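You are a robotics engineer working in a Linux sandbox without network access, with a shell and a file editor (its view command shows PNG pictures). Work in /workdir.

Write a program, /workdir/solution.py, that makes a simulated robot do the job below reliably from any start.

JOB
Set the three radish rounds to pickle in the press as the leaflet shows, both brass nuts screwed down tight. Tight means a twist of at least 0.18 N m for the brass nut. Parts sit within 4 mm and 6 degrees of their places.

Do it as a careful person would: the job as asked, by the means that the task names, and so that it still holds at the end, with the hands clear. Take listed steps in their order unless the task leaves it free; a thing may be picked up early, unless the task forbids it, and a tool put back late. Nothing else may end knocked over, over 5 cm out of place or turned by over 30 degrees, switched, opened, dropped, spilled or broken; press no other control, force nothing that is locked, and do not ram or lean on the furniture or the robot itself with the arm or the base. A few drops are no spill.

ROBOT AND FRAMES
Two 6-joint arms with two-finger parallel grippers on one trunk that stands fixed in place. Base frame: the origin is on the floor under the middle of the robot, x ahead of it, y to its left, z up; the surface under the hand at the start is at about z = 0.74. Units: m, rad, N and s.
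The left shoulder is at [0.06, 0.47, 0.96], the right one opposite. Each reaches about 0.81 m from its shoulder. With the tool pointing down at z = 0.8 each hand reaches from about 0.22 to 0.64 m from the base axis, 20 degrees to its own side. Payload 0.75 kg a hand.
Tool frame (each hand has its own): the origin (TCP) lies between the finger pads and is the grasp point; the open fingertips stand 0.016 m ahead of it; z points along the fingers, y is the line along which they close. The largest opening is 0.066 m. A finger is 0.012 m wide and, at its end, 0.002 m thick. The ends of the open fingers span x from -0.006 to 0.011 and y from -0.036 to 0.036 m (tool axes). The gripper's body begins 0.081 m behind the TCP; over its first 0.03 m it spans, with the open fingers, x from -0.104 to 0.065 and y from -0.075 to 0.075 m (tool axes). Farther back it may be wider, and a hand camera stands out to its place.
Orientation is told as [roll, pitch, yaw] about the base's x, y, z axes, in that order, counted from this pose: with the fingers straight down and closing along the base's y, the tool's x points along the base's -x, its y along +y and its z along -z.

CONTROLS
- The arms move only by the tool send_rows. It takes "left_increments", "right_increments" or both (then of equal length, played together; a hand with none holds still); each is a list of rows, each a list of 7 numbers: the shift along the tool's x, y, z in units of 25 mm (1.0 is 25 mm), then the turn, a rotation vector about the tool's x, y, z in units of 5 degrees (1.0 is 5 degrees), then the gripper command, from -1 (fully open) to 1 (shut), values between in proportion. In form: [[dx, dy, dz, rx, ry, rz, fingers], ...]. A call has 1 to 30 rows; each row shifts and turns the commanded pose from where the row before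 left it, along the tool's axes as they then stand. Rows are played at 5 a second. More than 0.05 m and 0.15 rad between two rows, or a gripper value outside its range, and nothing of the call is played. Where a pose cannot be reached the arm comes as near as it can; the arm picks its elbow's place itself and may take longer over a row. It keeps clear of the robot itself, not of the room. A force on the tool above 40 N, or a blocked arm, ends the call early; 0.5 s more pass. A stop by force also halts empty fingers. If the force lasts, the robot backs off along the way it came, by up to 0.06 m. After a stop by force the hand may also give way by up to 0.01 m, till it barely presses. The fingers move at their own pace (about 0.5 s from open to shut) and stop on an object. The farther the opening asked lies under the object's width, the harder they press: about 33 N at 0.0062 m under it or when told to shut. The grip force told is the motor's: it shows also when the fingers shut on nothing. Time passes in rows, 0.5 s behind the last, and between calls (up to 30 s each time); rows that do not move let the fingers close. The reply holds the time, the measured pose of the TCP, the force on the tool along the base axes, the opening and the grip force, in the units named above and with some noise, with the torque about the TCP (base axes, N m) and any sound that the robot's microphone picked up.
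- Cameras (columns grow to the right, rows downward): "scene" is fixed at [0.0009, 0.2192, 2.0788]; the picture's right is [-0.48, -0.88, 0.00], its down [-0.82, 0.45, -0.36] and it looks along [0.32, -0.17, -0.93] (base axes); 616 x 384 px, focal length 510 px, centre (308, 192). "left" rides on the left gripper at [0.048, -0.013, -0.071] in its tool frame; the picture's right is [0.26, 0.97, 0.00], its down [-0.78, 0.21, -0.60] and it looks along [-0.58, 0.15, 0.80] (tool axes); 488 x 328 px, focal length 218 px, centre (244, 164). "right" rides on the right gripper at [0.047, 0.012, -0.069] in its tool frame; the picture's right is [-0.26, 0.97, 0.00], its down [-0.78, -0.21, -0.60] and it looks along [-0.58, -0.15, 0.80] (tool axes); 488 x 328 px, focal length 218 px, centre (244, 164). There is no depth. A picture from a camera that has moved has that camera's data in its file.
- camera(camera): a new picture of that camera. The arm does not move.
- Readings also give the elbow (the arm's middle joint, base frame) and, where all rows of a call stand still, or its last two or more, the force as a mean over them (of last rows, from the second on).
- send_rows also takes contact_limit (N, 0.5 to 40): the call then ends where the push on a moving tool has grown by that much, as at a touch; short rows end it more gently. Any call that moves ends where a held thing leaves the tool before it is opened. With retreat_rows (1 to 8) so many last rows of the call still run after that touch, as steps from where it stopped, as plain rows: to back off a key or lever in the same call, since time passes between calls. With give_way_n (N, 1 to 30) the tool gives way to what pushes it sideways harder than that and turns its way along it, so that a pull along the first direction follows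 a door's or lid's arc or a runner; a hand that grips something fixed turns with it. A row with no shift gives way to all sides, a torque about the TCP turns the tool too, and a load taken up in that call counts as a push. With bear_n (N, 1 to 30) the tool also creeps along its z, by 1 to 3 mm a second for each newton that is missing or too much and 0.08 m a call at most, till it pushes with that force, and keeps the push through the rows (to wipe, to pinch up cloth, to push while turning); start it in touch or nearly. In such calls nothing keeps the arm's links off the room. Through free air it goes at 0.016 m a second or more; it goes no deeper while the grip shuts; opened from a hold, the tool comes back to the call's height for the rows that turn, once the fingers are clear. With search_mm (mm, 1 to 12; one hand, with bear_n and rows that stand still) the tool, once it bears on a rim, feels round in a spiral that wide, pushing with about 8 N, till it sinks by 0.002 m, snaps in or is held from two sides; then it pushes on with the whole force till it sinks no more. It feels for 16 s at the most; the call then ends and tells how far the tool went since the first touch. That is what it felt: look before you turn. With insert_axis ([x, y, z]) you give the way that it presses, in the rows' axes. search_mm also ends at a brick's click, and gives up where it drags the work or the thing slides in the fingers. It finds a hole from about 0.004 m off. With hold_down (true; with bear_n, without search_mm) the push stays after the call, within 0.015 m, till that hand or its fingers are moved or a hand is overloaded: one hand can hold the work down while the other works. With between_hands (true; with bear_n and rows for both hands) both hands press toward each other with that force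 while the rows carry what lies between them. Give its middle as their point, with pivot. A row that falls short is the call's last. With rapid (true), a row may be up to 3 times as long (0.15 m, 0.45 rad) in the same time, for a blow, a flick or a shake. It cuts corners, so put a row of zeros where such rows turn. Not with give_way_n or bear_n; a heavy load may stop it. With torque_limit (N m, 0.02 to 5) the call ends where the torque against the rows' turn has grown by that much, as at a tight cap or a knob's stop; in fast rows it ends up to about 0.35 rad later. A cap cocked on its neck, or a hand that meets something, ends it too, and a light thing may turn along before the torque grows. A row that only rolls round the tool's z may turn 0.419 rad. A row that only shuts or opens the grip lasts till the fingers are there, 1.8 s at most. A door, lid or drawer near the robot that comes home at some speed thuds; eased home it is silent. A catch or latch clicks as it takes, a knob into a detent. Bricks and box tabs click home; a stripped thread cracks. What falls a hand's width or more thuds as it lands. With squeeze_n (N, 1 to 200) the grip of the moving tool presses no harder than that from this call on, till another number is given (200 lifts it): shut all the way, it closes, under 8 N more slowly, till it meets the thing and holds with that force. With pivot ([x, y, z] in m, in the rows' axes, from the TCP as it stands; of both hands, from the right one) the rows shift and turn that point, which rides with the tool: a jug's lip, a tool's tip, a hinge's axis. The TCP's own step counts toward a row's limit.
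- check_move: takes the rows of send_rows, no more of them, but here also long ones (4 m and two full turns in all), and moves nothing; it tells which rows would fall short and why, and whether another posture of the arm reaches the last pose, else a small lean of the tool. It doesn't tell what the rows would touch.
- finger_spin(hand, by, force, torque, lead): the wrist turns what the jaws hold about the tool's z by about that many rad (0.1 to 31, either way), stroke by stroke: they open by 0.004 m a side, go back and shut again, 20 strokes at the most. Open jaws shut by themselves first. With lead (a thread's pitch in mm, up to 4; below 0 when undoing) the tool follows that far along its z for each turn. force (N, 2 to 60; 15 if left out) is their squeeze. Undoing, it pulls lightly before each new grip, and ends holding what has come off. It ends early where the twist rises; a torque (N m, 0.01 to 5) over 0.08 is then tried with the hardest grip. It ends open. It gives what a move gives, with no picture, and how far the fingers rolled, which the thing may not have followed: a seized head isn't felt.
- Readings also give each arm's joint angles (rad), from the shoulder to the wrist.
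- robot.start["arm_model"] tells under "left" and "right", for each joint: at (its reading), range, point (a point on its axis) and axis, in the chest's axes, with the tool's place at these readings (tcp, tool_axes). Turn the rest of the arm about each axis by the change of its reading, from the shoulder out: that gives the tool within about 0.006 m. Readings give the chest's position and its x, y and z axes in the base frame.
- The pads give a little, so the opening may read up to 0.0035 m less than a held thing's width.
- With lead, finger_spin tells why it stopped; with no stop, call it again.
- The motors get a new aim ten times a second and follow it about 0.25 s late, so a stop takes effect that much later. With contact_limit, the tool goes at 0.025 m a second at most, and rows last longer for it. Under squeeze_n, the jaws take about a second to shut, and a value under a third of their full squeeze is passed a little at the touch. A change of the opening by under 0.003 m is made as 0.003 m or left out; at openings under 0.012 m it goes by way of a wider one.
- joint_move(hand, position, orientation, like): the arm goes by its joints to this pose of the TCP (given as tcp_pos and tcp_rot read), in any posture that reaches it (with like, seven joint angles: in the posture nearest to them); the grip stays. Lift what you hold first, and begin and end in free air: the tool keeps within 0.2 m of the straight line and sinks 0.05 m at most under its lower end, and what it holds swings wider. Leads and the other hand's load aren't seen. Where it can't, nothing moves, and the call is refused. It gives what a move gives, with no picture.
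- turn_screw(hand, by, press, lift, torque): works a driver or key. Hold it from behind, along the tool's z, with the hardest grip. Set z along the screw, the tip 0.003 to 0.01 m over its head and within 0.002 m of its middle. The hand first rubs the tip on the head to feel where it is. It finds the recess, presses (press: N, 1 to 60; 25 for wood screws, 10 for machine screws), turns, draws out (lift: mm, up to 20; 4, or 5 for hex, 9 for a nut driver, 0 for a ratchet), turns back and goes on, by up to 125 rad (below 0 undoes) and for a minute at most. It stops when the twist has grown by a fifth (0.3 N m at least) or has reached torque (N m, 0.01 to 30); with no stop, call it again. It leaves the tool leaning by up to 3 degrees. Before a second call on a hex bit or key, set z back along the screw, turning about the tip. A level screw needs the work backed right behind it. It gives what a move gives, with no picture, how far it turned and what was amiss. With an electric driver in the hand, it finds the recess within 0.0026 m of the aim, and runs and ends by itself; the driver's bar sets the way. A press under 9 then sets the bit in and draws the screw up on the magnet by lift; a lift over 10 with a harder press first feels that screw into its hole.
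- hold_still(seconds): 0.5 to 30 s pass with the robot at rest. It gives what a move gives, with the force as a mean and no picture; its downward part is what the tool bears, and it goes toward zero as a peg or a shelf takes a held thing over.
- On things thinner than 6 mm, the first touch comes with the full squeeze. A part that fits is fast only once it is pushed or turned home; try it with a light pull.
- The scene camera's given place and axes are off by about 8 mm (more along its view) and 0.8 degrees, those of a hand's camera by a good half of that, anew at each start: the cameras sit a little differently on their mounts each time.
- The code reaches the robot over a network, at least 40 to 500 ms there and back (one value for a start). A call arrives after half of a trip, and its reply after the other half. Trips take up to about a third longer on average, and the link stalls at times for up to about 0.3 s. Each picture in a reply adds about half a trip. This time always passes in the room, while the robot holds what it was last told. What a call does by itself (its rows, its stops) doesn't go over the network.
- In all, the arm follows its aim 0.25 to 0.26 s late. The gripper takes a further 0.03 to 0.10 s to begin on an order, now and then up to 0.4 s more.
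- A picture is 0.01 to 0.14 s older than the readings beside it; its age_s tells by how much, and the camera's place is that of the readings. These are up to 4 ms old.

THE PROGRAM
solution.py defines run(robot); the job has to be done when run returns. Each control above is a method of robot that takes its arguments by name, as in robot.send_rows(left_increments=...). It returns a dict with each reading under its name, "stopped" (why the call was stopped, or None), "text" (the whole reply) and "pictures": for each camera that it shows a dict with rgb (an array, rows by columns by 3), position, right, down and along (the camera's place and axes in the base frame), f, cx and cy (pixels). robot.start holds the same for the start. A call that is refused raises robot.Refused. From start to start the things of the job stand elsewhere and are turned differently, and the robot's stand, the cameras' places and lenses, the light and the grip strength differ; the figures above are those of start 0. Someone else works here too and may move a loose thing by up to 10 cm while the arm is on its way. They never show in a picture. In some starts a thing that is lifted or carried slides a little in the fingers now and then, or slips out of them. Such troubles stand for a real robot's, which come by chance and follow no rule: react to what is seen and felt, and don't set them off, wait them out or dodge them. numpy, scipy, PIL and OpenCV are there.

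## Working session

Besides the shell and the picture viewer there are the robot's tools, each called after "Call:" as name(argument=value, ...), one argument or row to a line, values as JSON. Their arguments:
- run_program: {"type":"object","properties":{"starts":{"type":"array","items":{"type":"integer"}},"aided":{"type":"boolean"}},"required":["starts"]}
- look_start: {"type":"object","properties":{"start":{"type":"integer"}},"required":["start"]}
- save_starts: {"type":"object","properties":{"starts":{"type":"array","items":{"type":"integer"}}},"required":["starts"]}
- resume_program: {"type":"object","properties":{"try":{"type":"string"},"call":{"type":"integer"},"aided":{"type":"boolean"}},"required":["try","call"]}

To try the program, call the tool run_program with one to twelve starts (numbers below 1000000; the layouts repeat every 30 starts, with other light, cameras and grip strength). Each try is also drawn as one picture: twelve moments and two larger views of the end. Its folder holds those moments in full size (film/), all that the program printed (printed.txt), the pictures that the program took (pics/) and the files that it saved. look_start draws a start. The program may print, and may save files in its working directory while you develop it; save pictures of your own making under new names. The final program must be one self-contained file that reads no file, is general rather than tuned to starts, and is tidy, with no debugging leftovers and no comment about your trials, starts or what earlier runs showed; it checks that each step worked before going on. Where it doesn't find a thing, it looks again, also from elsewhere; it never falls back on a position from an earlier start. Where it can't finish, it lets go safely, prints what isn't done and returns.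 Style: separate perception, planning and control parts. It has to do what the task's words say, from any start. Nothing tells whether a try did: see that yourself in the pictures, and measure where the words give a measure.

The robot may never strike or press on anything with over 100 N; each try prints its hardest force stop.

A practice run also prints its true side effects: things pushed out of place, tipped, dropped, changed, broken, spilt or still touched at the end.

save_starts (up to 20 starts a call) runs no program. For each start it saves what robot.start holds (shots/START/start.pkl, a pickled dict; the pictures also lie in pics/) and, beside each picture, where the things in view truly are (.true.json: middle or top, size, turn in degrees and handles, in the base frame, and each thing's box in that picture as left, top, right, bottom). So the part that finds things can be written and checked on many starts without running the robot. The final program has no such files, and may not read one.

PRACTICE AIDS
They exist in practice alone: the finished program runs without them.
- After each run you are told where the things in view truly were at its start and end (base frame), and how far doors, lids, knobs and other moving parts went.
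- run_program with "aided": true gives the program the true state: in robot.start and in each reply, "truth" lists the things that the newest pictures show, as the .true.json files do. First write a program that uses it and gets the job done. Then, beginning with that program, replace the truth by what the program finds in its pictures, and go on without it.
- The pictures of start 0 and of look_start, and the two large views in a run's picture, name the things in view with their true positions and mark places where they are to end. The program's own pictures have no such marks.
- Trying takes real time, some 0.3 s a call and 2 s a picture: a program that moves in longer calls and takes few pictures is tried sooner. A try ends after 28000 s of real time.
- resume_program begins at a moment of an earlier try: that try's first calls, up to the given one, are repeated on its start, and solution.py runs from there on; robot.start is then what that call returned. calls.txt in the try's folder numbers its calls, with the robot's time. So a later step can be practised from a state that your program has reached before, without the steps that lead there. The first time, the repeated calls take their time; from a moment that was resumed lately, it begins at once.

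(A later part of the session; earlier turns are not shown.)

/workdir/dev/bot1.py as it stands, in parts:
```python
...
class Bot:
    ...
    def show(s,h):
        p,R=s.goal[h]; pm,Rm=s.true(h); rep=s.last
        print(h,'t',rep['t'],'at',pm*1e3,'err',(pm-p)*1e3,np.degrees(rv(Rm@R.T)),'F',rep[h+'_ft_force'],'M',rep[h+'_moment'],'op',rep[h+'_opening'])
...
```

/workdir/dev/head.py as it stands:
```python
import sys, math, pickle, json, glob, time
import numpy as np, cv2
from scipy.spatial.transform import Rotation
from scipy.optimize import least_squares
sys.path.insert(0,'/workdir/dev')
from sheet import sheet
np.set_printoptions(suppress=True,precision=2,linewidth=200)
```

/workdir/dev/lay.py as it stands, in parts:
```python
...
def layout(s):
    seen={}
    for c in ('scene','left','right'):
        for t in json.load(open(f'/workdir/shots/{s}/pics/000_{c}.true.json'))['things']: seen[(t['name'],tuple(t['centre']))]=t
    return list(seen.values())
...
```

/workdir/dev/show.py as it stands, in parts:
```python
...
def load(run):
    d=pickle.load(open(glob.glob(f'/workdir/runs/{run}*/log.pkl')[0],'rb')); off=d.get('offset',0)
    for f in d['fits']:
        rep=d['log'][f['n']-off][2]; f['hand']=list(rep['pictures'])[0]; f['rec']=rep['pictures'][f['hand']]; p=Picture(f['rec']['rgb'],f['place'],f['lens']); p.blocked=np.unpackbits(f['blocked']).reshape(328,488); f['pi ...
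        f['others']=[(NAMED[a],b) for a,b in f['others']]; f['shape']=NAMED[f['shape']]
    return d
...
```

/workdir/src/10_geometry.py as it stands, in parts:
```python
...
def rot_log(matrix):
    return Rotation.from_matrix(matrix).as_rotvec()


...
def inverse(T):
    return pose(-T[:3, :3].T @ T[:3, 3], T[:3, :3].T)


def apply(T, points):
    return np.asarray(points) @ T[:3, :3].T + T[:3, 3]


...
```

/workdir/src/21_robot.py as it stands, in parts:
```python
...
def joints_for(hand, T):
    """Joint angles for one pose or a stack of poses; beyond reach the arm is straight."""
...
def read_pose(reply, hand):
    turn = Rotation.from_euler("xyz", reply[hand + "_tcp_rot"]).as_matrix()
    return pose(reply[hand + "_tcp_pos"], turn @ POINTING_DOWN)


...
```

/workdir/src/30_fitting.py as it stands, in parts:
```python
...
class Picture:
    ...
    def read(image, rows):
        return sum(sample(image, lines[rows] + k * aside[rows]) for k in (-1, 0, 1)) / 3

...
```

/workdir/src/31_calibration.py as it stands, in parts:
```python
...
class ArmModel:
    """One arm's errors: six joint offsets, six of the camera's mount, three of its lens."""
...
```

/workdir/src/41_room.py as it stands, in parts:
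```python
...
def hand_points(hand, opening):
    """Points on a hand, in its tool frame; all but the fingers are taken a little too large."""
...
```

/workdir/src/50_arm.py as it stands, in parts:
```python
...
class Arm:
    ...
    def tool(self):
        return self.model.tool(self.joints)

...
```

```bash
cd /workdir; sed -n '/^\[111 /,/^\[172 /p' runs/032_start0/dev.txt | cut -c1-170; python - <<'E'
import pickle
for s,n in ((0,166),(3,79)):
    d=pickle.load(open(f'runs/032_start{s}/log.pkl','rb'))
    print(n,len(list(d['log'][n][1].values())[0]), d['log'][n][2]['text'].split('\n')[-3:], [l for l in d['log'][n][2]['text'].split('\n') if 'joint angles' in l])
E
sed -n '/^\[70 /,/^\[86 /p' runs/032_start3/dev.txt | cut -c1-170
```

```text
[111 199s]    fit tub 0.89/148 [ 0.   0.8 -0.5] [ 1.  -0.5 -0.2] err [ 7.3  2.9 -0.9] yaw 0.1 tilt 1.1/0
[111 199s]    fit grid 0.85/221 [-0.2 -0.4  0.4] [-0.1 -0.4  0.1] err [ 6.5  3.5 -2.9] yaw 0.2 tilt 0.4/0
[111 199s]   SEAT est [-1.7 -1.9 -1.9] true [(array([-2. , -2. , 22.5]), 0)]
[111 199s] CARRY radish round right lean -20 merit 2.7 [ 372.8 -150.1] -> a radish round in bay 2
[115 218s]    fit radis 1.00/48 [-1.   0.7  5.2] [ 4.8 -5.8  0.1] err [6.1 0.2 2.1] yaw 0.0 tilt 7.6/8
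[116 220s]    settle r 0 [ 1.3 -1.1  2.2] 
[117 220s]    fit radis 1.00/48 [ 0.6 -0.3 -1.9] [ 0.1 -3.  -0. ] err [6.1 0.5 0.2] yaw 0.0 tilt 10.1/8
[118 221s]    fingers 62 -> 61.9 0.0
[119 222s]    settle r 1 [ 0.4 -0.8  0.9] 
[122 226s]    descend r 3 [ 0.7 -0.4 -3.8] False
[123 228s]    fingers 0 -> 45.0 9.7
[126 230s]    fit radis 0.97/36 [-0.1  1.8  0.1] [-0.3 -1.4 -0.5] err [ 6.7  0.4 -1.6] yaw 0.0 tilt 11.3/8
[129 241s]    fit radis 0.89/32 [0.3 0.3 1.1] [-0.   0.3 -0.1] err [ 8.9  1.2 -0.1] yaw 0.0 tilt 0.7/10
[129 241s]    fit radis 0.89/32 [0.1 0.3 1.2] [-0.1  1.  -0.1] err [8.9 1.2 0. ] yaw 0.0 tilt 1.2/10
[129 241s]    fit radis 1.00/36 [-0.5  0.4  1.1] [-0.   2.9 -0.3] err [ 9.1  1.5 -0.1] yaw 0.0 tilt 2.9/10
[129 241s]    fit tub 0.92/130 [-2.6 -1.2 -0.2] [0.2 0.3 0.1] err [ 7.6  1.1 -0.6] yaw 0.2 tilt 0.3/0
[131 243s]    fit radis 0.94/34 [-0.1  0.   0.2] [-0.   0.1 -0. ] err [8.9 1.8 0.4] yaw 0.0 tilt 0.2/9
[131 243s]    fit tub 0.99/84 [ 0.2 -0.2  0.1] [ 0.1 -0.   0. ] err [ 7.9  1.3 -0.5] yaw 0.2 tilt 0.4/0
[132 244s]    settle r 1 [ 0.2 -1.5  3.5] 
[133 244s]    fit radis 0.94/34 [ 0.  0. -0.] [-0.   0.1 -0. ] err [8.3 1.1 0.7] yaw 0.0 tilt 0.5/9
[133 244s]    fit tub 0.99/77 [ 0.2 -0.2 -0.1] [ 0. -0. -0.] err [ 8.1  1.4 -0.5] yaw 0.2 tilt 0.4/0
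[133 244s]    settle r 0 [ 0.4 -1.4  3.6] 
[138 252s]    descend r 5 [ 1.3  3.1 -3.1] False
[139 253s]    descend r 1 [ 1.2  2.5 -3.1] False
[140 254s]    descend r 1 [ 1.4  2.3 -1.1] False
[141 255s]    settle r 1 [ 0.3 -0.8 -1.4] 
[143 258s]    descend r 2 [ 2.4 26.   3.3] True
[143 258s] SETBACK the radish round does not go in
[147 267s]    fit radis 1.00/36 [ 0.4 -0.3 -2.3] [ 0.  -0.   0.1] err [ 7.9  0.6 -1.3] yaw 0.0 tilt 0.4/8
[151 272s]    descend r 3 [ 3.2 19.3 -3.9] True
[152 274s]    fingers 60 -> 59.8 0.1
[156 277s]    fit radis 1.00/48 [-1.6 -1.2  0.8] [ 0.8  3.4 -0. ] err [8.3 1.3 0.7] yaw 0.0 tilt 3.5/0
[159 284s] CARRY radish round right lean -20 merit 2.7 [299.5  -5. ] -> a radish round in bay 2
[161 296s]    fit radis 1.00/48 [ 0.4  1.1 -0.6] [-2.1  1.3  0. ] err [ 7.8  0.5 -0.6] yaw 0.0 tilt 2.4/0
[162 298s]    settle r 0 [ 2.   1.1 -1.5] 
[163 298s]    fit radis 1.00/48 [-0.5  0.4  0.4] [0.9 1.  0. ] err [ 8.1  0.3 -0.2] yaw 0.0 tilt 2.6/0
[164 300s]    fingers 62 -> 61.9 0.2
[164 300s]    settle r 0 [1.4 0.  4.8] 
[166 302s] SETBACK the right arm stopped short (None)
[172 314s] CARRY radish round right lean -20 merit 2.7 [299.6  -6.5] -> a radish round in bay 2
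166 4 ["right joints allow a turn about the tool's z of: [4.538, -1.396]", 'chest position: [0.0003, -0.0, 0.96]', 'chest axes: [[1.0, 0.0, 0.0], [0.0, 1.0, 0.0], [0.0, 0.0, 1.0]]'] ['left_joint angles: [-0.538, -0.356, 0.0, 1.972, -0.03, 1.564, -0.579]', 'right_joint angles: [1.236, 0.74, 0.0, 1.454, -0.461, 0.904, -1.627]']
79 4 ["left joints allow a turn about the tool's z of: [1.396, 0.0]", 'chest position: [0.0001, 0.0002, 0.9599]', 'chest axes: [[1.0, 0.0, 0.0], [0.0, 1.0, 0.0], [0.0, 0.0, 1.0]]'] ['left_joint angles: [1.016, 0.417, 0.0, 2.142, -0.901, 0.33, -1.714]', 'right_joint angles: [-0.541, -0.367, 0.0, 1.981, -0.028, 1.552, -0.492]']
[70 134s]    fit tub 1.00/104 [-1.6  2.2  0.7] [ 0.1 -0.6 -1.5] err [3.1 0.9 0.3] yaw 0.9 tilt 0.6/0
[70 134s] CARRY grid left lean -25 merit 4.7 [317.2 122.7] -> the grid in the tub
[74 151s]    fit grid 0.99/282 [ 0.7  1.5 -0.8] [ 0.4  0.2 -0.2] err [-0.9  1.9 -0.3] yaw 0.3 tilt 0.5/0
[75 153s]    settle l 0 [2.2 2.  8.9] 
[76 153s]    fit grid 0.99/275 [ 0.2 -0.  -0. ] [0.1 0.  0.1] err [-0.8  2.1 -0.3] yaw 0.4 tilt 0.5/0
[77 154s]    fingers 20 -> 19.5 0.0
[77 154s]    settle l 0 [0.9 0.  7.6] 
[79 157s] SETBACK the left arm stopped short (None)
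[86 172s] CARRY grid left lean -25 merit 4.6 [316.1 124. ] -> the grid in the tub
```

```bash
cd /workdir; sed -n '/^\[68 /,/^\[226 /p' runs/032_start2/dev.txt | cut -c1-150;  sed -n '/^\[297 /,/^\[345 /p' runs/032_start2/dev.txt | cut -c1-150
```

```text
[68 132s]    fit tub 1.02/98 [ 0.5 -0.5 -0.4] [ 0.1  0.3 -0. ] err [-1.4  2.3 -0.7] yaw 0.7 tilt 0.3/0
[68 132s] CARRY grid left lean 25 merit 4.2 [472.8 271.9] -> the grid in the tub
[72 145s]    fit grid 0.05/17 [ 2.  -3.2  0.9] [-0.7  0.4  3.4] err [-61.4  49.9   1.4] yaw 5.7 tilt 0.8/0
[72 145s] SETBACK the grid is not where it was
[77 154s] CARRY grid left lean 25 merit 4.2 [528.2 228.1] -> the grid in the tub
[79 162s]    fit grid 1.00/265 [-1.6  0.3 -2. ] [0.2 0.  0. ] err [-2.2  2.8 -1.5] yaw 0.8 tilt 0.2/0
[80 163s]    settle l 0 [ 1.9 -1.8 -1.1] 
[81 163s]    fit grid 1.00/286 [-0.5  0.3 -0.1] [-0.   0.1 -0. ] err [-1.7  2.5 -1.6] yaw 0.8 tilt 0.2/0
[82 164s]    fingers 20 -> 19.6 0.0
[82 164s]    settle l 0 [ 1.7  0.  -0.5] 
[85 169s]    descend l 3 [ 0.7  1.  -0.1] False
[86 169s]    fingers 0 -> 3.1 30.2
[89 172s]    fit grid 0.97/226 [-0.1 -0.2  0.4] [-0.2 -0.1  0.1] err [-2.6  2.4 -1.7] yaw 0.2 tilt 0.3/0
[92 180s]    fit grid 0.93/220 [-0.1 -0.   0. ] [0.2 0.  0.1] err [-1.6  1.9 -2.8] yaw 0.7 tilt 0.5/0
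[92 180s]    fit tub 0.69/15 [ 0.8 -0.3 -0.4] [-0.   0.2 -0.1] err [-1.2  3.  -0.7] yaw 0.5 tilt 0.2/0
[94 182s]    fit grid 0.96/220 [-0.   0.1  0.1] [-0.1  0.  -0.1] err [-1.5  2.2 -1.9] yaw 0.6 tilt 0.2/0
[94 182s]    fit tub 0.88/23 [ 0.2 -0.5  0.3] [ 0.1 -0.   0.1] err [-0.6  3.2 -0.4] yaw 0.7 tilt 0.2/0
[96 185s]    settle l 2 [ 0.6  0.4 -4.7] 
[97 185s]    fit grid 0.95/218 [ 0. -0. -0.] [-0. -0.  0.] err [-1.6  2.3 -2. ] yaw 0.5 tilt 0.4/0
[97 185s]    fit tub 0.91/25 [-0.   0.1  0.1] [-0.   0.   0.2] err [-0.7  3.1 -0.3] yaw 0.9 tilt 0.2/0
[99 187s]    settle l 2 [ 0.2  0.  -3. ] 
[102 191s]    descend l 3 [ 3.  33.7 -2. ] True
[106 200s]    descend l 2 [ 2.8 33.3 -0.1] True
[110 209s]    descend l 2 [ 2.2 30.4 -8.6] True
[110 209s] SETBACK the grid does not go in
[114 219s]    fit grid 0.95/211 [ 0.  -2.   0.6] [-7.3  0.   0. ] err [-3.   3.6 -1.3] yaw 0.2 tilt 7.3/8
[119 226s]    descend l 4 [ 3.5 14.7 -3.5] True
[120 227s]    fingers 18 -> 18.0 0.0
[124 231s]    fit grid 0.96/279 [-0.3 -0.8 -1.5] [-0.1  0.1  0. ] err [-2.3  3.3 -1. ] yaw 0.8 tilt 0.1/0
[127 238s] CARRY grid left lean -25 merit 4.8 [603.7 182.3] -> the grid in the tub
[130 247s]    fit grid 1.00/293 [ 0.6 -0.2 -0.6] [ 0.1  0.2 -0. ] err [-2.1  3.9 -0.1] yaw 0.8 tilt 0.2/0
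[131 248s]    settle l 0 [0.8 1.1 1.2] 
[132 248s]    fit grid 1.00/282 [-0.1 -0.2 -0.3] [-0.1  0.1 -0. ] err [-1.9  3.8 -0.4] yaw 0.7 tilt 0.3/0
[133 250s]    fingers 20 -> 19.8 0.1
[133 250s]    settle l 0 [1.  0.  5.7] 
[136 254s]    descend l 3 [ 1.5  2.3 -2.5] False
[137 255s]    fingers 0 -> 3.1 30.0
[140 258s]    fit grid 0.96/210 [ 0.2  1.1 -0.1] [-0.3 -0.   0.3] err [-2.3  4.  -1.2] yaw 0.3 tilt 0.2/0
[142 264s]    fit grid 0.99/208 [ 0.1 -0.  -0.2] [ 0.2 -0.5  0.2] err [-1.   2.5 -1.7] yaw 0.2 tilt 0.3/1
[142 264s]    fit tub 0.90/75 [-0.1  0.5  0.4] [-0.  -0.4 -0.2] err [-1.3  2.5  0. ] yaw 0.6 tilt 0.4/0
[144 267s]    fit grid 0.98/208 [ 0.  -0.  -0.1] [-0.  -0.1  0. ] err [-1.3  2.8 -1.7] yaw 0.5 tilt 0.3/0
[144 267s]    fit tub 0.99/33 [-0.4  0.1  0.6] [ 0.1  0.1 -0. ] err [-1.2  2.2  0.7] yaw 0.6 tilt 0.2/0
[147 270s]    settle l 3 [0.8 0.1 0. ] 
[148 270s]    fit grid 0.99/209 [-0.  -0.1 -0. ] [-0.  -0.   0.1] err [-1.2  3.  -1.3] yaw 0.7 tilt 0.2/0
[148 270s]    fit tub 0.99/34 [-0.   0.3  0.3] [ 0.  0. -0.] err [-1.5  2.3  0.9] yaw 0.6 tilt 0.2/0
[148 270s]    settle l 0 [ 0.9 -0.1  1.3] 
[153 277s]    descend l 5 [ 4.1 18.6  9.1] True
[159 289s]    descend l 4 [ 5.1 10.4  9.2] True
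[163 298s]    descend l 2 [2.8 4.8 8.9] True
[166 301s]    settle l 3 [1.7 2.6 4.5] 
[169 304s]    descend l 3 [ 2.1 28.9  0.1] True
[169 304s] SETBACK the grid does not go in
[174 318s]    fit grid 0.99/215 [ 0.   0.1 -0.6] [-0.5  0.2 -0. ] err [-3.1  2.5 -0.6] yaw 0.6 tilt 0.9/1
[178 323s]    descend l 3 [ 2.8 15.8 -3. ] True
[179 324s]    fingers 18 -> 18.0 0.0
[183 328s]    fit grid 1.00/290 [ 0.1 -1.  -0.2] [0.1 0.2 0.1] err [-2.4  2.8  0.3] yaw 0.9 tilt 0.2/0
[187 338s] CARRY grid left lean -15 merit 4.3 [483.6 213.8] -> the grid in the tub
[190 348s]    fit grid 0.98/314 [-0.  -0.9 -0.5] [0.  0.2 0.1] err [-1.5  2.8  0. ] yaw 0.9 tilt 0.2/0
[191 349s]    settle l 0 [ 0.8  0.1 -3.9] 
[192 349s]    fit grid 1.00/303 [ 0.   0.3 -0.1] [-0.1 -0.   0. ] err [-1.9  2.8 -0. ] yaw 1.0 tilt 0.2/0
[193 351s]    fingers 20 -> 20.0 0.0
[193 351s]    settle l 0 [1. 0. 1.] 
[196 355s]    descend l 3 [ 0.6 -1.1  0.7] False
[197 356s]    fingers 0 -> 3.1 29.9
[200 358s]    fit grid 0.99/242 [0.1 0.5 0.4] [ 0.   0.2 -0.1] err [-2.   2.6 -0.2] yaw 0.2 tilt 0.5/1
[203 368s]    fit grid 0.97/240 [ 0.1  0.1 -0.2] [-0.  -0.4  0. ] err [-0.2  2.9 -2. ] yaw 0.7 tilt 0.6/1
[203 368s]    fit tub 0.74/52 [-0.2 -1.   0.9] [-0.1 -0.3 -0. ] err [-0.8  1.9  0.5] yaw 0.6 tilt 0.3/0
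[205 370s]    fit grid 0.97/240 [ 0.  -0.1 -0. ] [ 0. -0. -0.] err [-0.4  3.2 -2. ] yaw 0.4 tilt 0.3/0
[205 370s]    fit tub 0.97/63 [0.3 0.4 0.1] [0.1 0.1 0.2] err [-1.1  2.3  0.6] yaw 0.8 tilt 0.2/0
[207 373s]    settle l 2 [ 0.5  0.2 -3.9] 
[208 373s]    fit grid 0.90/228 [ 0.  -0.1  0. ] [-0. -0. -0.] err [-0.8  3.3 -1.6] yaw 0.6 tilt 0.1/0
[208 373s]    fit grid 0.90/228 [ 0.  -0.1  0. ] [-0. -0. -0.] err [-0.8  3.3 -1.6] yaw 0.6 tilt 0.1/0
[208 373s]    fit grid 0.90/228 [ 0.  -0.1  0. ] [-0. -0. -0.] err [-0.8  3.3 -1.6] yaw 0.6 tilt 0.1/0
[208 373s]    fit tub 0.83/74 [-0.2 -0.2 -0.1] [ 0.1 -0.1 -0. ] err [-0.7  2.1  0.5] yaw 0.7 tilt 0.3/0
[208 373s]    settle l 0 [ 0.9  0.2 -3.5] 
[214 381s]    descend l 6 [1.1 2.2 2.6] False
[215 382s]    descend l 1 [0.5 0.5 1.6] False
[216 383s]    descend l 1 [0.5 0.3 3.1] False
[216 383s]    settle l 0 [0.5 0.  3.1] 
[220 388s]    descend l 4 [ 1.4 13.6  5. ] True
[221 389s]    fingers 9 -> 7.9 0.0
[226 395s]    fit tub 0.96/188 [-0.1 -0.   0.1] [-0.  -0.2 -0. ] err [-0.8  2.  -0.2] yaw 0.7 tilt 0.2/0
[297 512s]    fit tub 0.97/113 [ 0. -0. -1.] [0.1 0.4 0.3] err [-1.3  2.1 -1.4] yaw 0.8 tilt 0.4/0
[297 512s]    fit radis 1.00/48 [-0.6 -0.   1.6] [ 0.1  0.3 -0. ] err [-0.3  3.4  1.2] yaw 0.0 tilt 0.2/0
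[297 512s]   SEAT est [ 0.5 -0.3  1.8] true [(array([-57.,   0.,  27.]), 0), (array([ 1., -2., 27.]), 0)]
[297 512s] CARRY radish round left lean -8 merit 3.7 [365.7   3.3] -> a radish round in bay 3
[302 527s]    fit radis 0.90/43 [ 3.1 -1.2  2.6] [-2.7 -9.8 -0.1] err [0.4 1.6 1.3] yaw 0.0 tilt 10.1/0
[303 529s]    settle l 0 [ 1.2  0.5 -1.3] 
[304 529s]    fit radis 0.98/47 [ 0.9 -0.3 -0.6] [-0.5 -3.5  0. ] err [0.6 1.9 0.7] yaw 0.0 tilt 13.6/0
[305 530s]    fingers 62 -> 61.8 0.0
[305 530s]    settle l 0 [ 1.5  0.  -3.3] 
[308 534s]    descend l 3 [1.  1.1 3.1] False
[309 536s]    fingers 0 -> 45.1 11.9
[312 538s]    fit radis 0.89/34 [-1.8 -1.  -1.9] [-0.1  6.8  0.6] err [-0.3  2.6 -1.6] yaw 0.0 tilt 8.0/1
[312 538s]    fit radis 0.89/34 [ 0.7 -2.2 -1. ] [-2.  -5.   0.3] err [ 0.5  2.6 -0.6] yaw 0.0 tilt 19.8/1
[314 542s]    fit radis 0.68/25 [-0.3 -0.2  0.3] [-0.   0.1  0. ] err [-0.2  2.4 -1.3] yaw 0.0 tilt 0.3/7
[314 542s]    fit radis 0.81/30 [ 0.5 -0.7  0.9] [ 0.  -5.2 -0. ] err [ 0.3  2.2 -0.7] yaw 0.0 tilt 5.0/7
[314 542s]    fit radis 0.90/35 [ 2.3 -1.6  1.1] [ -2.9 -11.3  -0.5] err [ 0.6  2.9 -0.7] yaw 0.0 tilt 11.5/7
[314 542s]    fit tub 0.96/71 [ 0.9 -1.2  0.1] [-0.  -0.2 -0. ] err [-0.3  2.3 -0.2] yaw 0.8 tilt 0.2/0
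[316 545s]    fit radis 0.77/30 [0.1 0.1 0. ] [ 0.  -0.1 -0. ] err [ 0.   3.5 -0.7] yaw 0.0 tilt 0.3/18
[316 545s]    fit radis 0.77/30 [0.3 0.2 0. ] [ 0.4 -0.7 -0.1] err [-0.   3.6 -0.7] yaw 0.0 tilt 1.0/18
[316 545s]    fit radis 0.82/32 [0.8 0.6 0.1] [ 1.6 -2.4 -0.1] err [-0.2  3.8 -0.7] yaw 0.0 tilt 3.0/18
[316 545s]    fit tub 1.00/86 [ 0.3 -0.2  0. ] [ 0.1 -0.2  0. ] err [ 0.   2.4 -0.2] yaw 0.8 tilt 0.5/0
[318 548s]    settle l 2 [ 0.6  0.  -0.1] 
[319 548s]    fit radis 0.85/33 [0.  0.  0.1] [ 0.  -0.1 -0. ] err [ 0.5  3.4 -0.2] yaw 0.0 tilt 0.3/19
[319 548s]    fit radis 0.87/34 [0.3 0.1 0.1] [ 0.3 -1.  -0.1] err [ 0.4  3.5 -0.3] yaw 0.0 tilt 1.1/19
[319 548s]    fit radis 0.92/36 [0.6 0.4 0. ] [ 1.1 -2.  -0.1] err [ 0.3  3.6 -0.3] yaw 0.0 tilt 2.2/19
[319 548s]    fit tub 1.00/87 [-0.4  0.2 -0. ] [ 0.  -0.1  0. ] err [-0.2  1.9 -0.2] yaw 0.8 tilt 0.6/0
[319 548s]    settle l 0 [ 1.   0.1 -0.5] 
[324 554s]    descend l 5 [ 1.7 -0.4 -3.1] False
[324 554s]    descend l 0 [ 1.7 -0.4 -3.1] False
[324 554s]    descend l 0 [ 1.7 -0.4 -3.1] False
[325 556s]    settle l 1 [ 0.6 -0.   0.9] 
[327 558s]    descend l 2 [ 0.3 22.  -4.5] True
[327 558s] SETBACK the radish round does not go in
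[331 565s]    fit radis 0.92/36 [ 0.  -0.1 -0.9] [-0.1 -0.3  0. ] err [ 0.8  3.3 -2.3] yaw 0.0 tilt 0.4/19
[336 572s]    descend l 4 [ 5.4 16.1 -6.6] True
[337 573s]    fingers 60 -> 59.8 0.2
[341 576s]    fit radis 1.00/48 [1.7 0.7 0.3] [-1.1 -0.   0. ] err [0.2 2.6 0.3] yaw 0.0 tilt 1.1/0
[345 585s] CARRY radish round left lean -20 merit 3.7 [359.4 -74.4] -> a radish round in bay 3
```

```bash
cd /workdir; cat dev/show.py; python dev/show.py 032_start2 "[302,304,312,316]" 2; cp tmp/a.png tmp/b.png;  python dev/show.py 032_start0 "[115,117,126,131]" 2; python - <<'E'
import pickle
for s,n in ((0,166),(3,79)):
    d=pickle.load(open(f'runs/032_start{s}/log.pkl','rb'))
    t=d['log'][n][2]['text']; i=t.find('out of reach'); print(t[max(0,i-200):i+400])
E
```

```text
exec(open('/workdir/dev/lib.py').read())
NAMED={s.name:s for s in (TUB,GRID,RADISH,PLATE,BAR,NUT,BOARD)}
def load(run):
    d=pickle.load(open(glob.glob(f'/workdir/runs/{run}*/log.pkl')[0],'rb')); off=d.get('offset',0)
    for f in d['fits']:
        rep=d['log'][f['n']-off][2]; f['hand']=list(rep['pictures'])[0]; f['rec']=rep['pictures'][f['hand']]; p=Picture(f['rec']['rgb'],f['place'],f['lens']); p.blocked=np.unpackbits(f['blocked']).reshape(328,488); f['pic']=p
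        f['others']=[(NAMED[a],b) for a,b in f['others']]; f['shape']=NAMED[f['shape']]
    return d
if __name__=='__main__':
    d=load(sys.argv[1]); ns=eval(sys.argv[2]); z=float(sys.argv[3]) if len(sys.argv)>3 else 1; ims=[]
    for n in ns:
        fs=[f for f in d['fits'] if f['n']==n]
        if fs: ims.append(overlay(fs[0]['pic'],[(f['shape'],f['pose'],match_edges(f['pic'],f['shape'],f['pose'],spread(.1,.1),f['others'])) for f in fs],z))
        else: ims.append(cv2.resize(list(d['log'][n-d.get('offset',0)][2]['pictures'].values())[0]['rgb'][:,:,::-1].astype(np.uint8),(int(488*z),int(328*z))))
    sheet(ims,max(1,int(1950//(488*z))),'/workdir/tmp/a.png',1,ns)
7]
right_moment: [0.03, 0.27, 0.1]
right_opening: 0.0619
right_gripper_force: 0.0
right_joint angles: [1.236, 0.74, 0.0, 1.454, -0.461, 0.904, -1.627]
right_elbow: [0.1412, -0.237, 1.1411]
right hand out of reach, approached as far as the arm can: row 2 (row 2: the arm would meet the robot's body; short by 0.006 m and 0.0 rad)
right joints allow a turn about the tool's z of: [4.538, -1.396]
chest position: [0.0003, -0.0, 0.96]
chest axes: [[1.0, 0.0, 0.0], [0.0, 1.0, 0.0], [0.0, 0.0, 1.0]]
, 0.7]
left_moment: [0.03, -0.02, -0.01]
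left_opening: 0.0195
left_gripper_force: 0.1
left_joint angles: [1.016, 0.417, 0.0, 2.142, -0.901, 0.33, -1.714]
left_elbow: [0.153, 0.3201, 1.2101]
left hand out of reach, approached as far as the arm can: row 2 (row 2: the arm would meet the robot's body; short by 0.005 m and 0.0 rad)
right_tcp_pos: [0.2655, -0.5997, 1.0492]
right_tcp_rot: [-0.012, 0.033, -0.049]
right_ft_force: [-0.1, -1.3, 0.1]
right_moment: [0.04, 0.01, 0.01]
right_opening: 0.0659
right_gripper_force: 0.0
right_joint angles: [-0.541, -0.367, 0.0, 1.981, -0.028, 1.552, -0.492]
right
```

View /workdir/tmp/b.png

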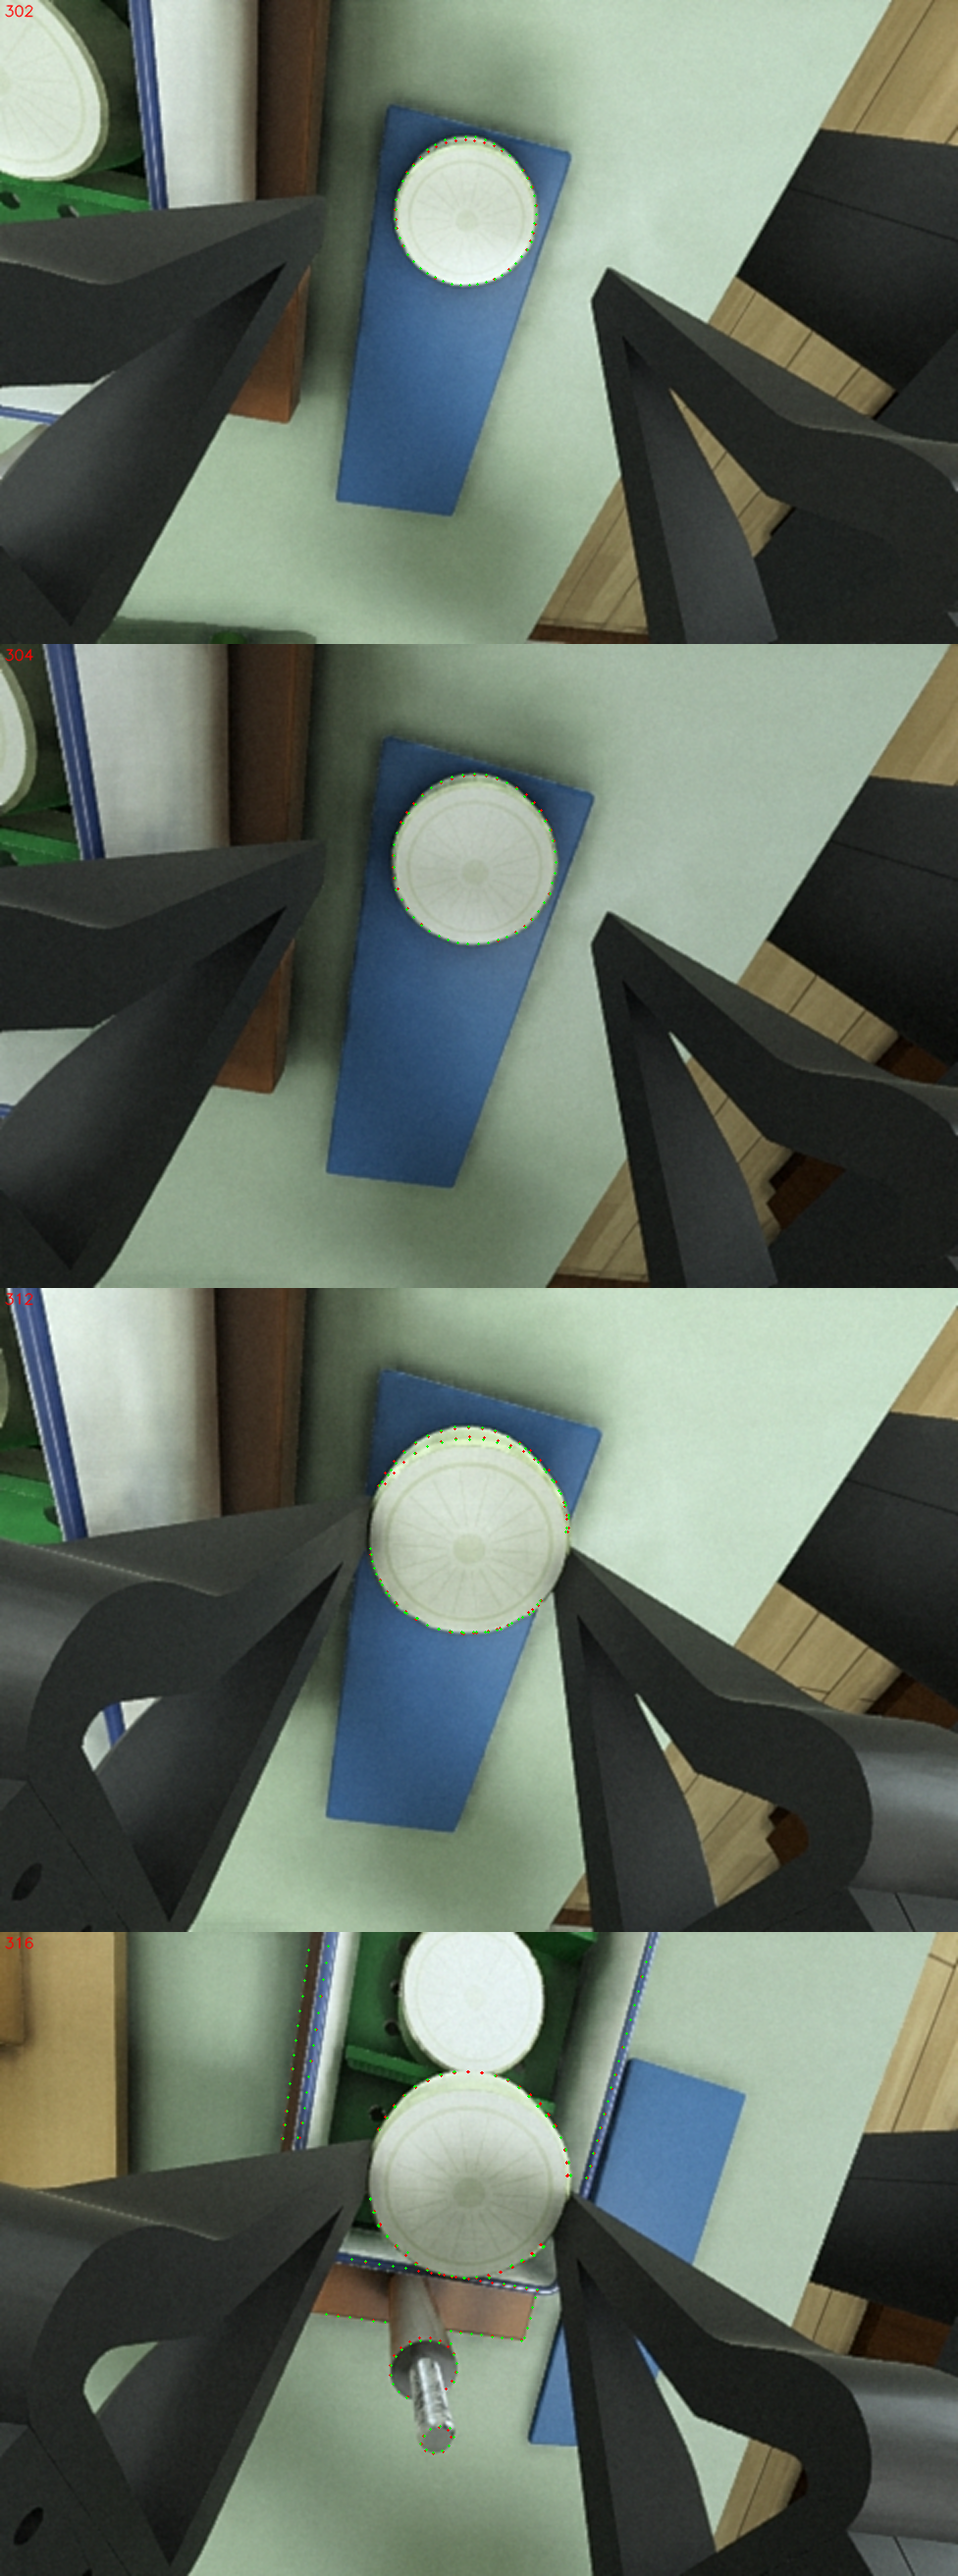

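View /workdir/tmp/a.png

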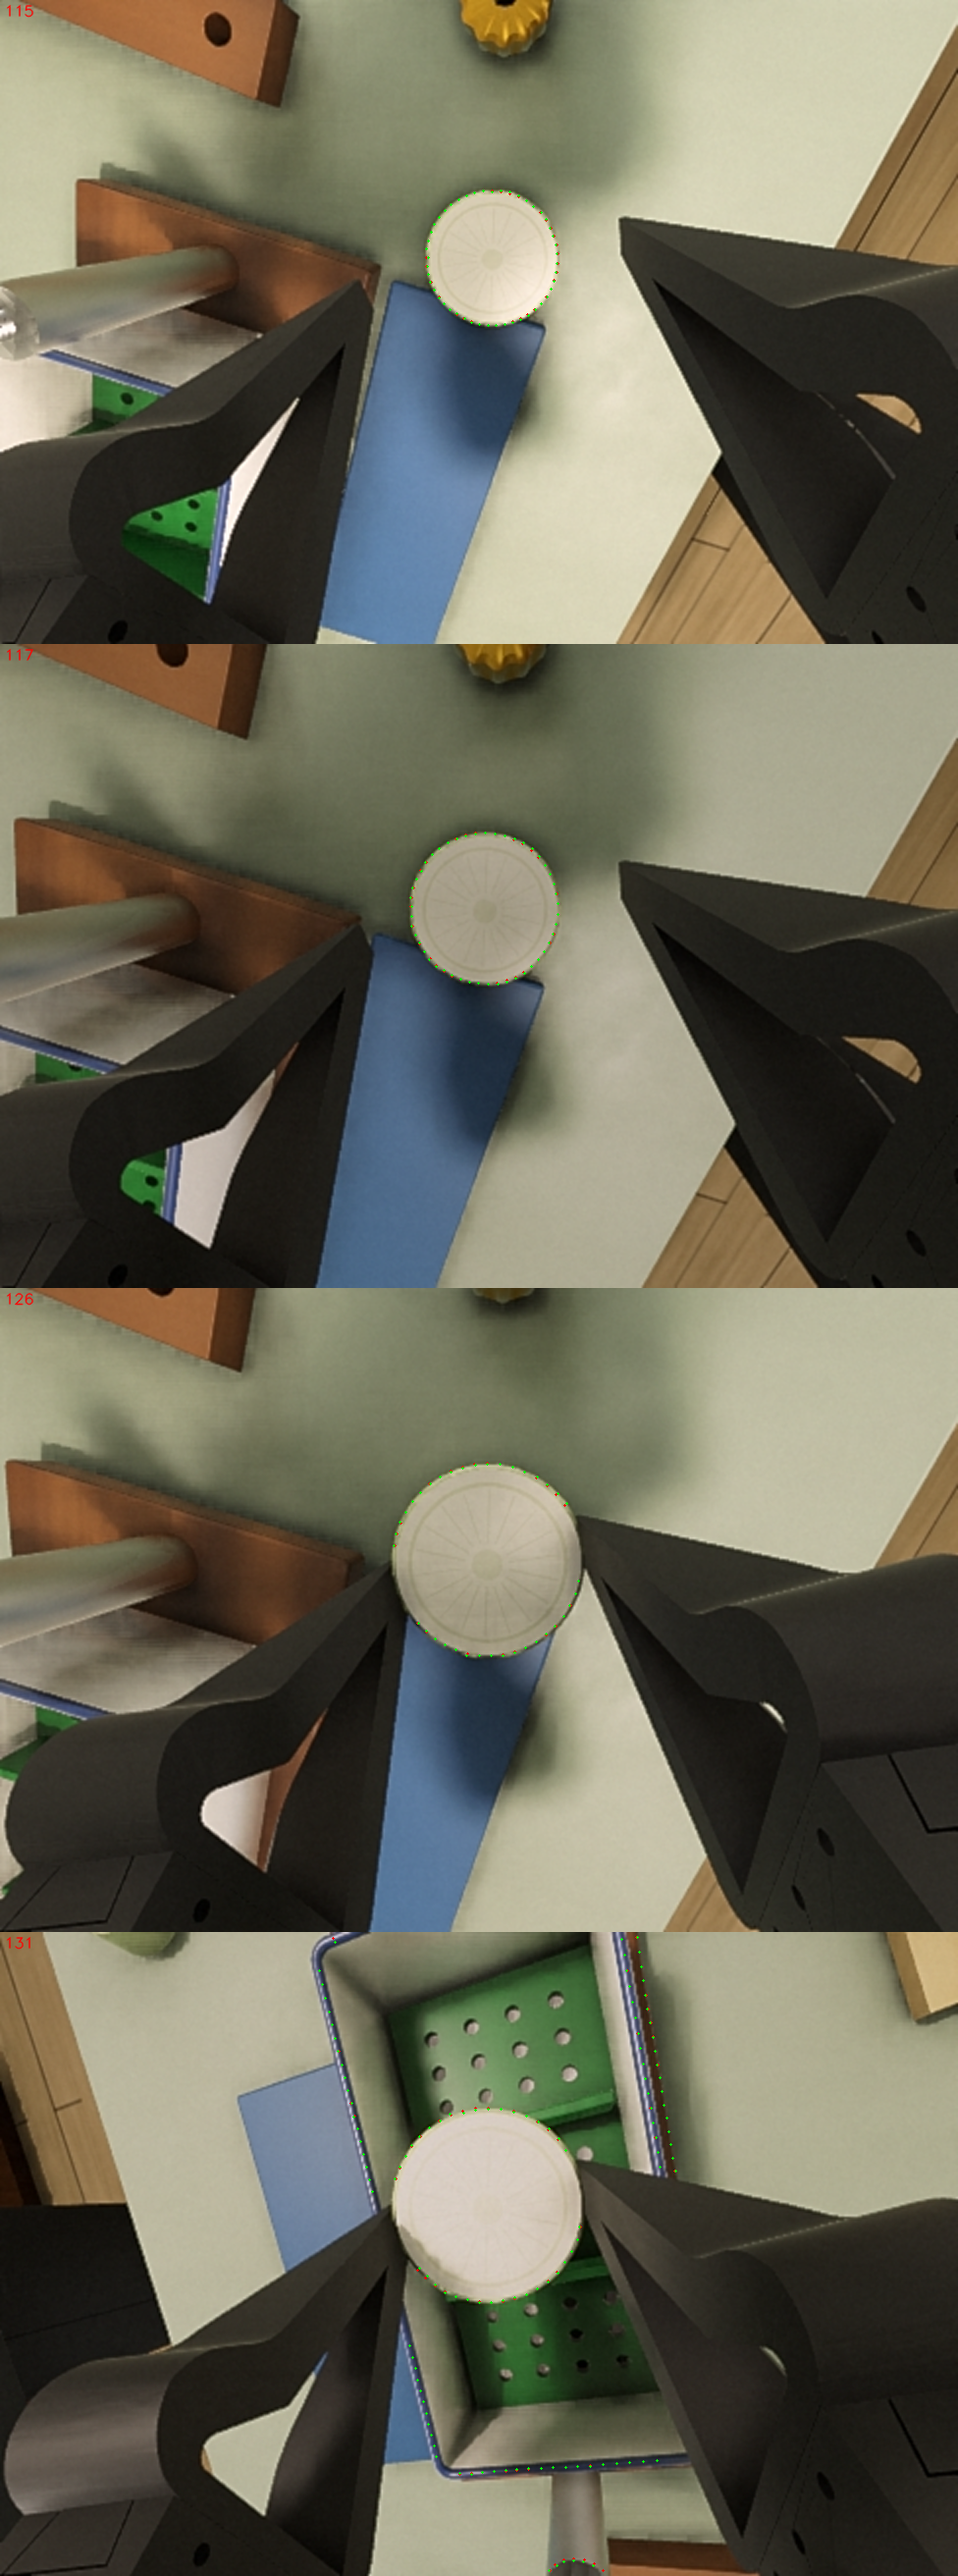

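```bash
cd /workdir; python dev/trace.py 032_start0 134 144; python - <<'E'
exec(open('/workdir/dev/show.py').read().split("if __name__")[0])
d=load('032_start0')
m=ArmModel('right'); m.errors=d['errors']['right']
f=[f for f in d['fits'] if f['n']==133]
tub=f[-1]['pose']; rad=f[0]['pose']
T=lambda n:m.tool(joints_for('right',read_pose(d['log'][n][2],'right')))
hold=inverse(T(133))@rad
print('hold',hold[:3,3]*1e3,np.degrees(rot_log((inverse(tub)@T(133)@hold)[:3,:3])))
for n in (133,141,142,143):
    L=inverse(tub)@T(n); print(n,L[:3,3]*1e3,'zaxis',L[:3,2],'y',L[:3,1],'rad',(L@hold)[:3,3]*1e3)
    P=apply(L,hand_points('right',.045))*1e3; low=P[(P[:,2]<70)]; print('   hand pts below 70: x',low[:,0].min(),low[:,0].max(),'y',low[:,1].min(),low[:,1].max()) if len(low) else 0
    near=P[(np.abs(np.abs(P[:,0])-108)<15)&(np.abs(P[:,1])<15)]; print('   over posts lowest',near[:,2].min() if len(near) else None)
print([t for t in f[0]['truth'] if t['name'] in('radish round','press tub','drain grid')][:4])
E
python - <<'E'
import sys; sys.path.insert(0,'/workdir/dev')
from lay import layout
for s in range(30):
    print(s,[(t['name'][:3],t['centre'][2],t.get('tilt')) for t in layout(s) if t.get('tilt') and t['name'] in ('brass nut','press tub','cross bar','pressing plate','radish round','drain grid')],end='; ')
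E
```

```text
134 r 4 daim [ -1  14  16  11 -19 -19] dq [  1   6  14   5 -24  -8] lag [ -2  -8 -11   7   2  -3] [476.7 -18.1 826.2] F [1 0 0] 
135 r 4 daim [  0  12  -1   5 -14 -10] dq [ -1  12   0   3 -11  -5] lag [ -1  -8 -12   9  -1  -8] [477.5 -18.1 819.5] F [-2 -1  1] 
136 r 4 daim [  0  13   9   5 -14 -10] dq [  0  15   8   7 -18 -13] lag [ -2 -10 -11   7   3  -5] [476.8 -18.2 809.1] F [-2 -1  1] 
137 r 3 daim [  0  13  -9   5 -13  -9] dq [  0  12  -6   4 -11  -7] lag [ -2  -9 -13   8   1  -7] [478.5 -16.9 804.4] F [-2 -2  1] 
138 r 3 daim [ 0  8 12  3 -7 -5] dq [ 0  8  2  9 -5 -7] lag [-1 -8 -3  2 -1 -5] [477.6 -16.6 800.1] F [-1 -1  2] 
139 r 3 daim [ 0  0  0 -1  1  0] dq [ 1  0  1 -1 -1  0] lag [-2 -9 -4  2  0 -6] [477.3 -16.6 799.6] F [0 1 4] 
140 r 2 daim [ 0  0 -6  0  0  0] dq [ 0  1 -2  0  1 -1] lag [ -2 -10  -8   2  -1  -4] [477.2 -16.4 799.4] F [-3 -3  2] 
141 r 2 daim [  1 -15  -3  -9   6  15] dq [  1  -1   2 -10   2   7] lag [ -2 -24 -13   3   3   4] [476.7 -17.6 798.6] F [-2 -2  2] 
142 r 3 daim [ -6  23   3  13 -13 -21] dq [ 1  2 -1  9 -2 -7] lag [ -8  -3  -9   7  -8 -10] [476.  -15.9 798.3] F [-7 -6  6] 
143 r 2 daim [  7 -22  -3  -5   8  11] dq [ 0  1 -5  1  7  1] lag [ -1 -26  -6   1  -6   1] [475.7 -15.6 799.1] F [0 0 0] 
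144 r 2 daim [ 0  1 -5  1  7  1] dq [ 0 -1  3  0 -4  0] lag [ -1 -23 -14   2   5   2] [475.9 -15.6 799.1] F [3 2 0] 
0 [('rad', 0.754, 8)]; 1 []; 2 []; 3 []; 4 []; 5 []; 6 []; 7 []; 8 [('rad', 0.755, 12)]; 9 []; 10 [('rad', 0.754, 10), ('rad', 0.754, 10)]; 11 [('rad', 0.755, 12)]; 12 []; 13 []; 14 [('rad', 0.755, 11)]; 15 [('rad', 0.755, 12)]; 16 [('rad', 0.756, 14)]; 17 [('rad', 0.755, 11)]; 18 [('rad', 0.755, 10)]; 19 []; 20 []; 21 []; 22 [('rad', 0.755, 11)]; 23 []; 24 []; 25 [('rad', 0.755, 11)]; 26 []; 27 []; 28 []; 29 [('rad', 0.755, 12), ('rad', 0.755, 10)]; Traceback (most recent call last):
  File "<stdin>", line 7, in <module>
  File "<stdin>", line 6, in <lambda>
  File "/workdir/src/21_robot.py", line 71, in read_pose
    turn = Rotation.from_euler("xyz", reply[hand + "_tcp_rot"]).as_matrix()
                                      ~~~~~^^^^^^^^^^^^^^^^^^^
KeyError: 'right_tcp_rot'
```

```bash
cd /workdir; python - <<'E'
exec(open('/workdir/dev/show.py').read().split("if __name__")[0])
d=load('032_start0')
m=ArmModel('right'); m.errors=d['errors']['right']
f=[f for f in d['fits'] if f['n']==133]
tub=f[-1]['pose']; rad=f[0]['pose']
T=lambda n:m.tool(joints_for('right',read_pose(d['log'][n][2],'right')))
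hold=inverse(T(132))@rad
print('hold',hold[:3,3]*1e3,np.degrees(rot_log((inverse(tub)@T(132)@hold)[:3,:3])))
for n in (132,141,142,143):
    L=inverse(tub)@T(n); print(n,L[:3,3]*1e3,'zaxis',L[:3,2],'y',L[:3,1],'rad',(L@hold)[:3,3]*1e3)
    P=apply(L,hand_points('right',.045))*1e3; low=P[(P[:,2]<70)]; print('   hand pts below 70: x',low[:,0].min(),low[:,0].max(),'y',low[:,1].min(),low[:,1].max()) if len(low) else 0
    near=P[(np.abs(np.abs(P[:,0])-108)<15)&(np.abs(P[:,1])<15)]; print('   over posts lowest',near[:,2].min() if len(near) else None)
E
```

```text
hold [-3.83  1.79 25.25] [  -0.34   -0.14 -179.85]
132 [-9.55  0.56 93.81] zaxis [ 0.49  0.08 -0.87] y [ 0.01 -1.   -0.09] rad [-0.52  0.92 69.86]
   over posts lowest 126.40295422208878
141 [-9.05  0.29 58.73] zaxis [ 0.49  0.08 -0.87] y [ 0.01 -1.   -0.08] rad [-0.06  0.54 34.76]
   hand pts below 70: x -151.87765993868607 6.755277607297473 y -41.29665951671702 36.89264221054201
   over posts lowest 91.51517286797676
142 [-7.4   0.96 58.45] zaxis [ 0.49  0.08 -0.87] y [ 0.01 -1.   -0.08] rad [ 1.76  1.26 34.54]
   hand pts below 70: x -150.3769645930083 8.55643512083156 y -40.6868304178327 37.51206649539871
   over posts lowest 90.5080792262809
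143 [-7.07  1.28 59.24] zaxis [ 0.49  0.08 -0.87] y [ 0.01 -1.   -0.09] rad [ 2.09  1.69 35.34]
   hand pts below 70: x -150.05218807633807 8.929063801214713 y -40.43249691515353 37.769489518382535
   over posts lowest 91.26229896388358
```

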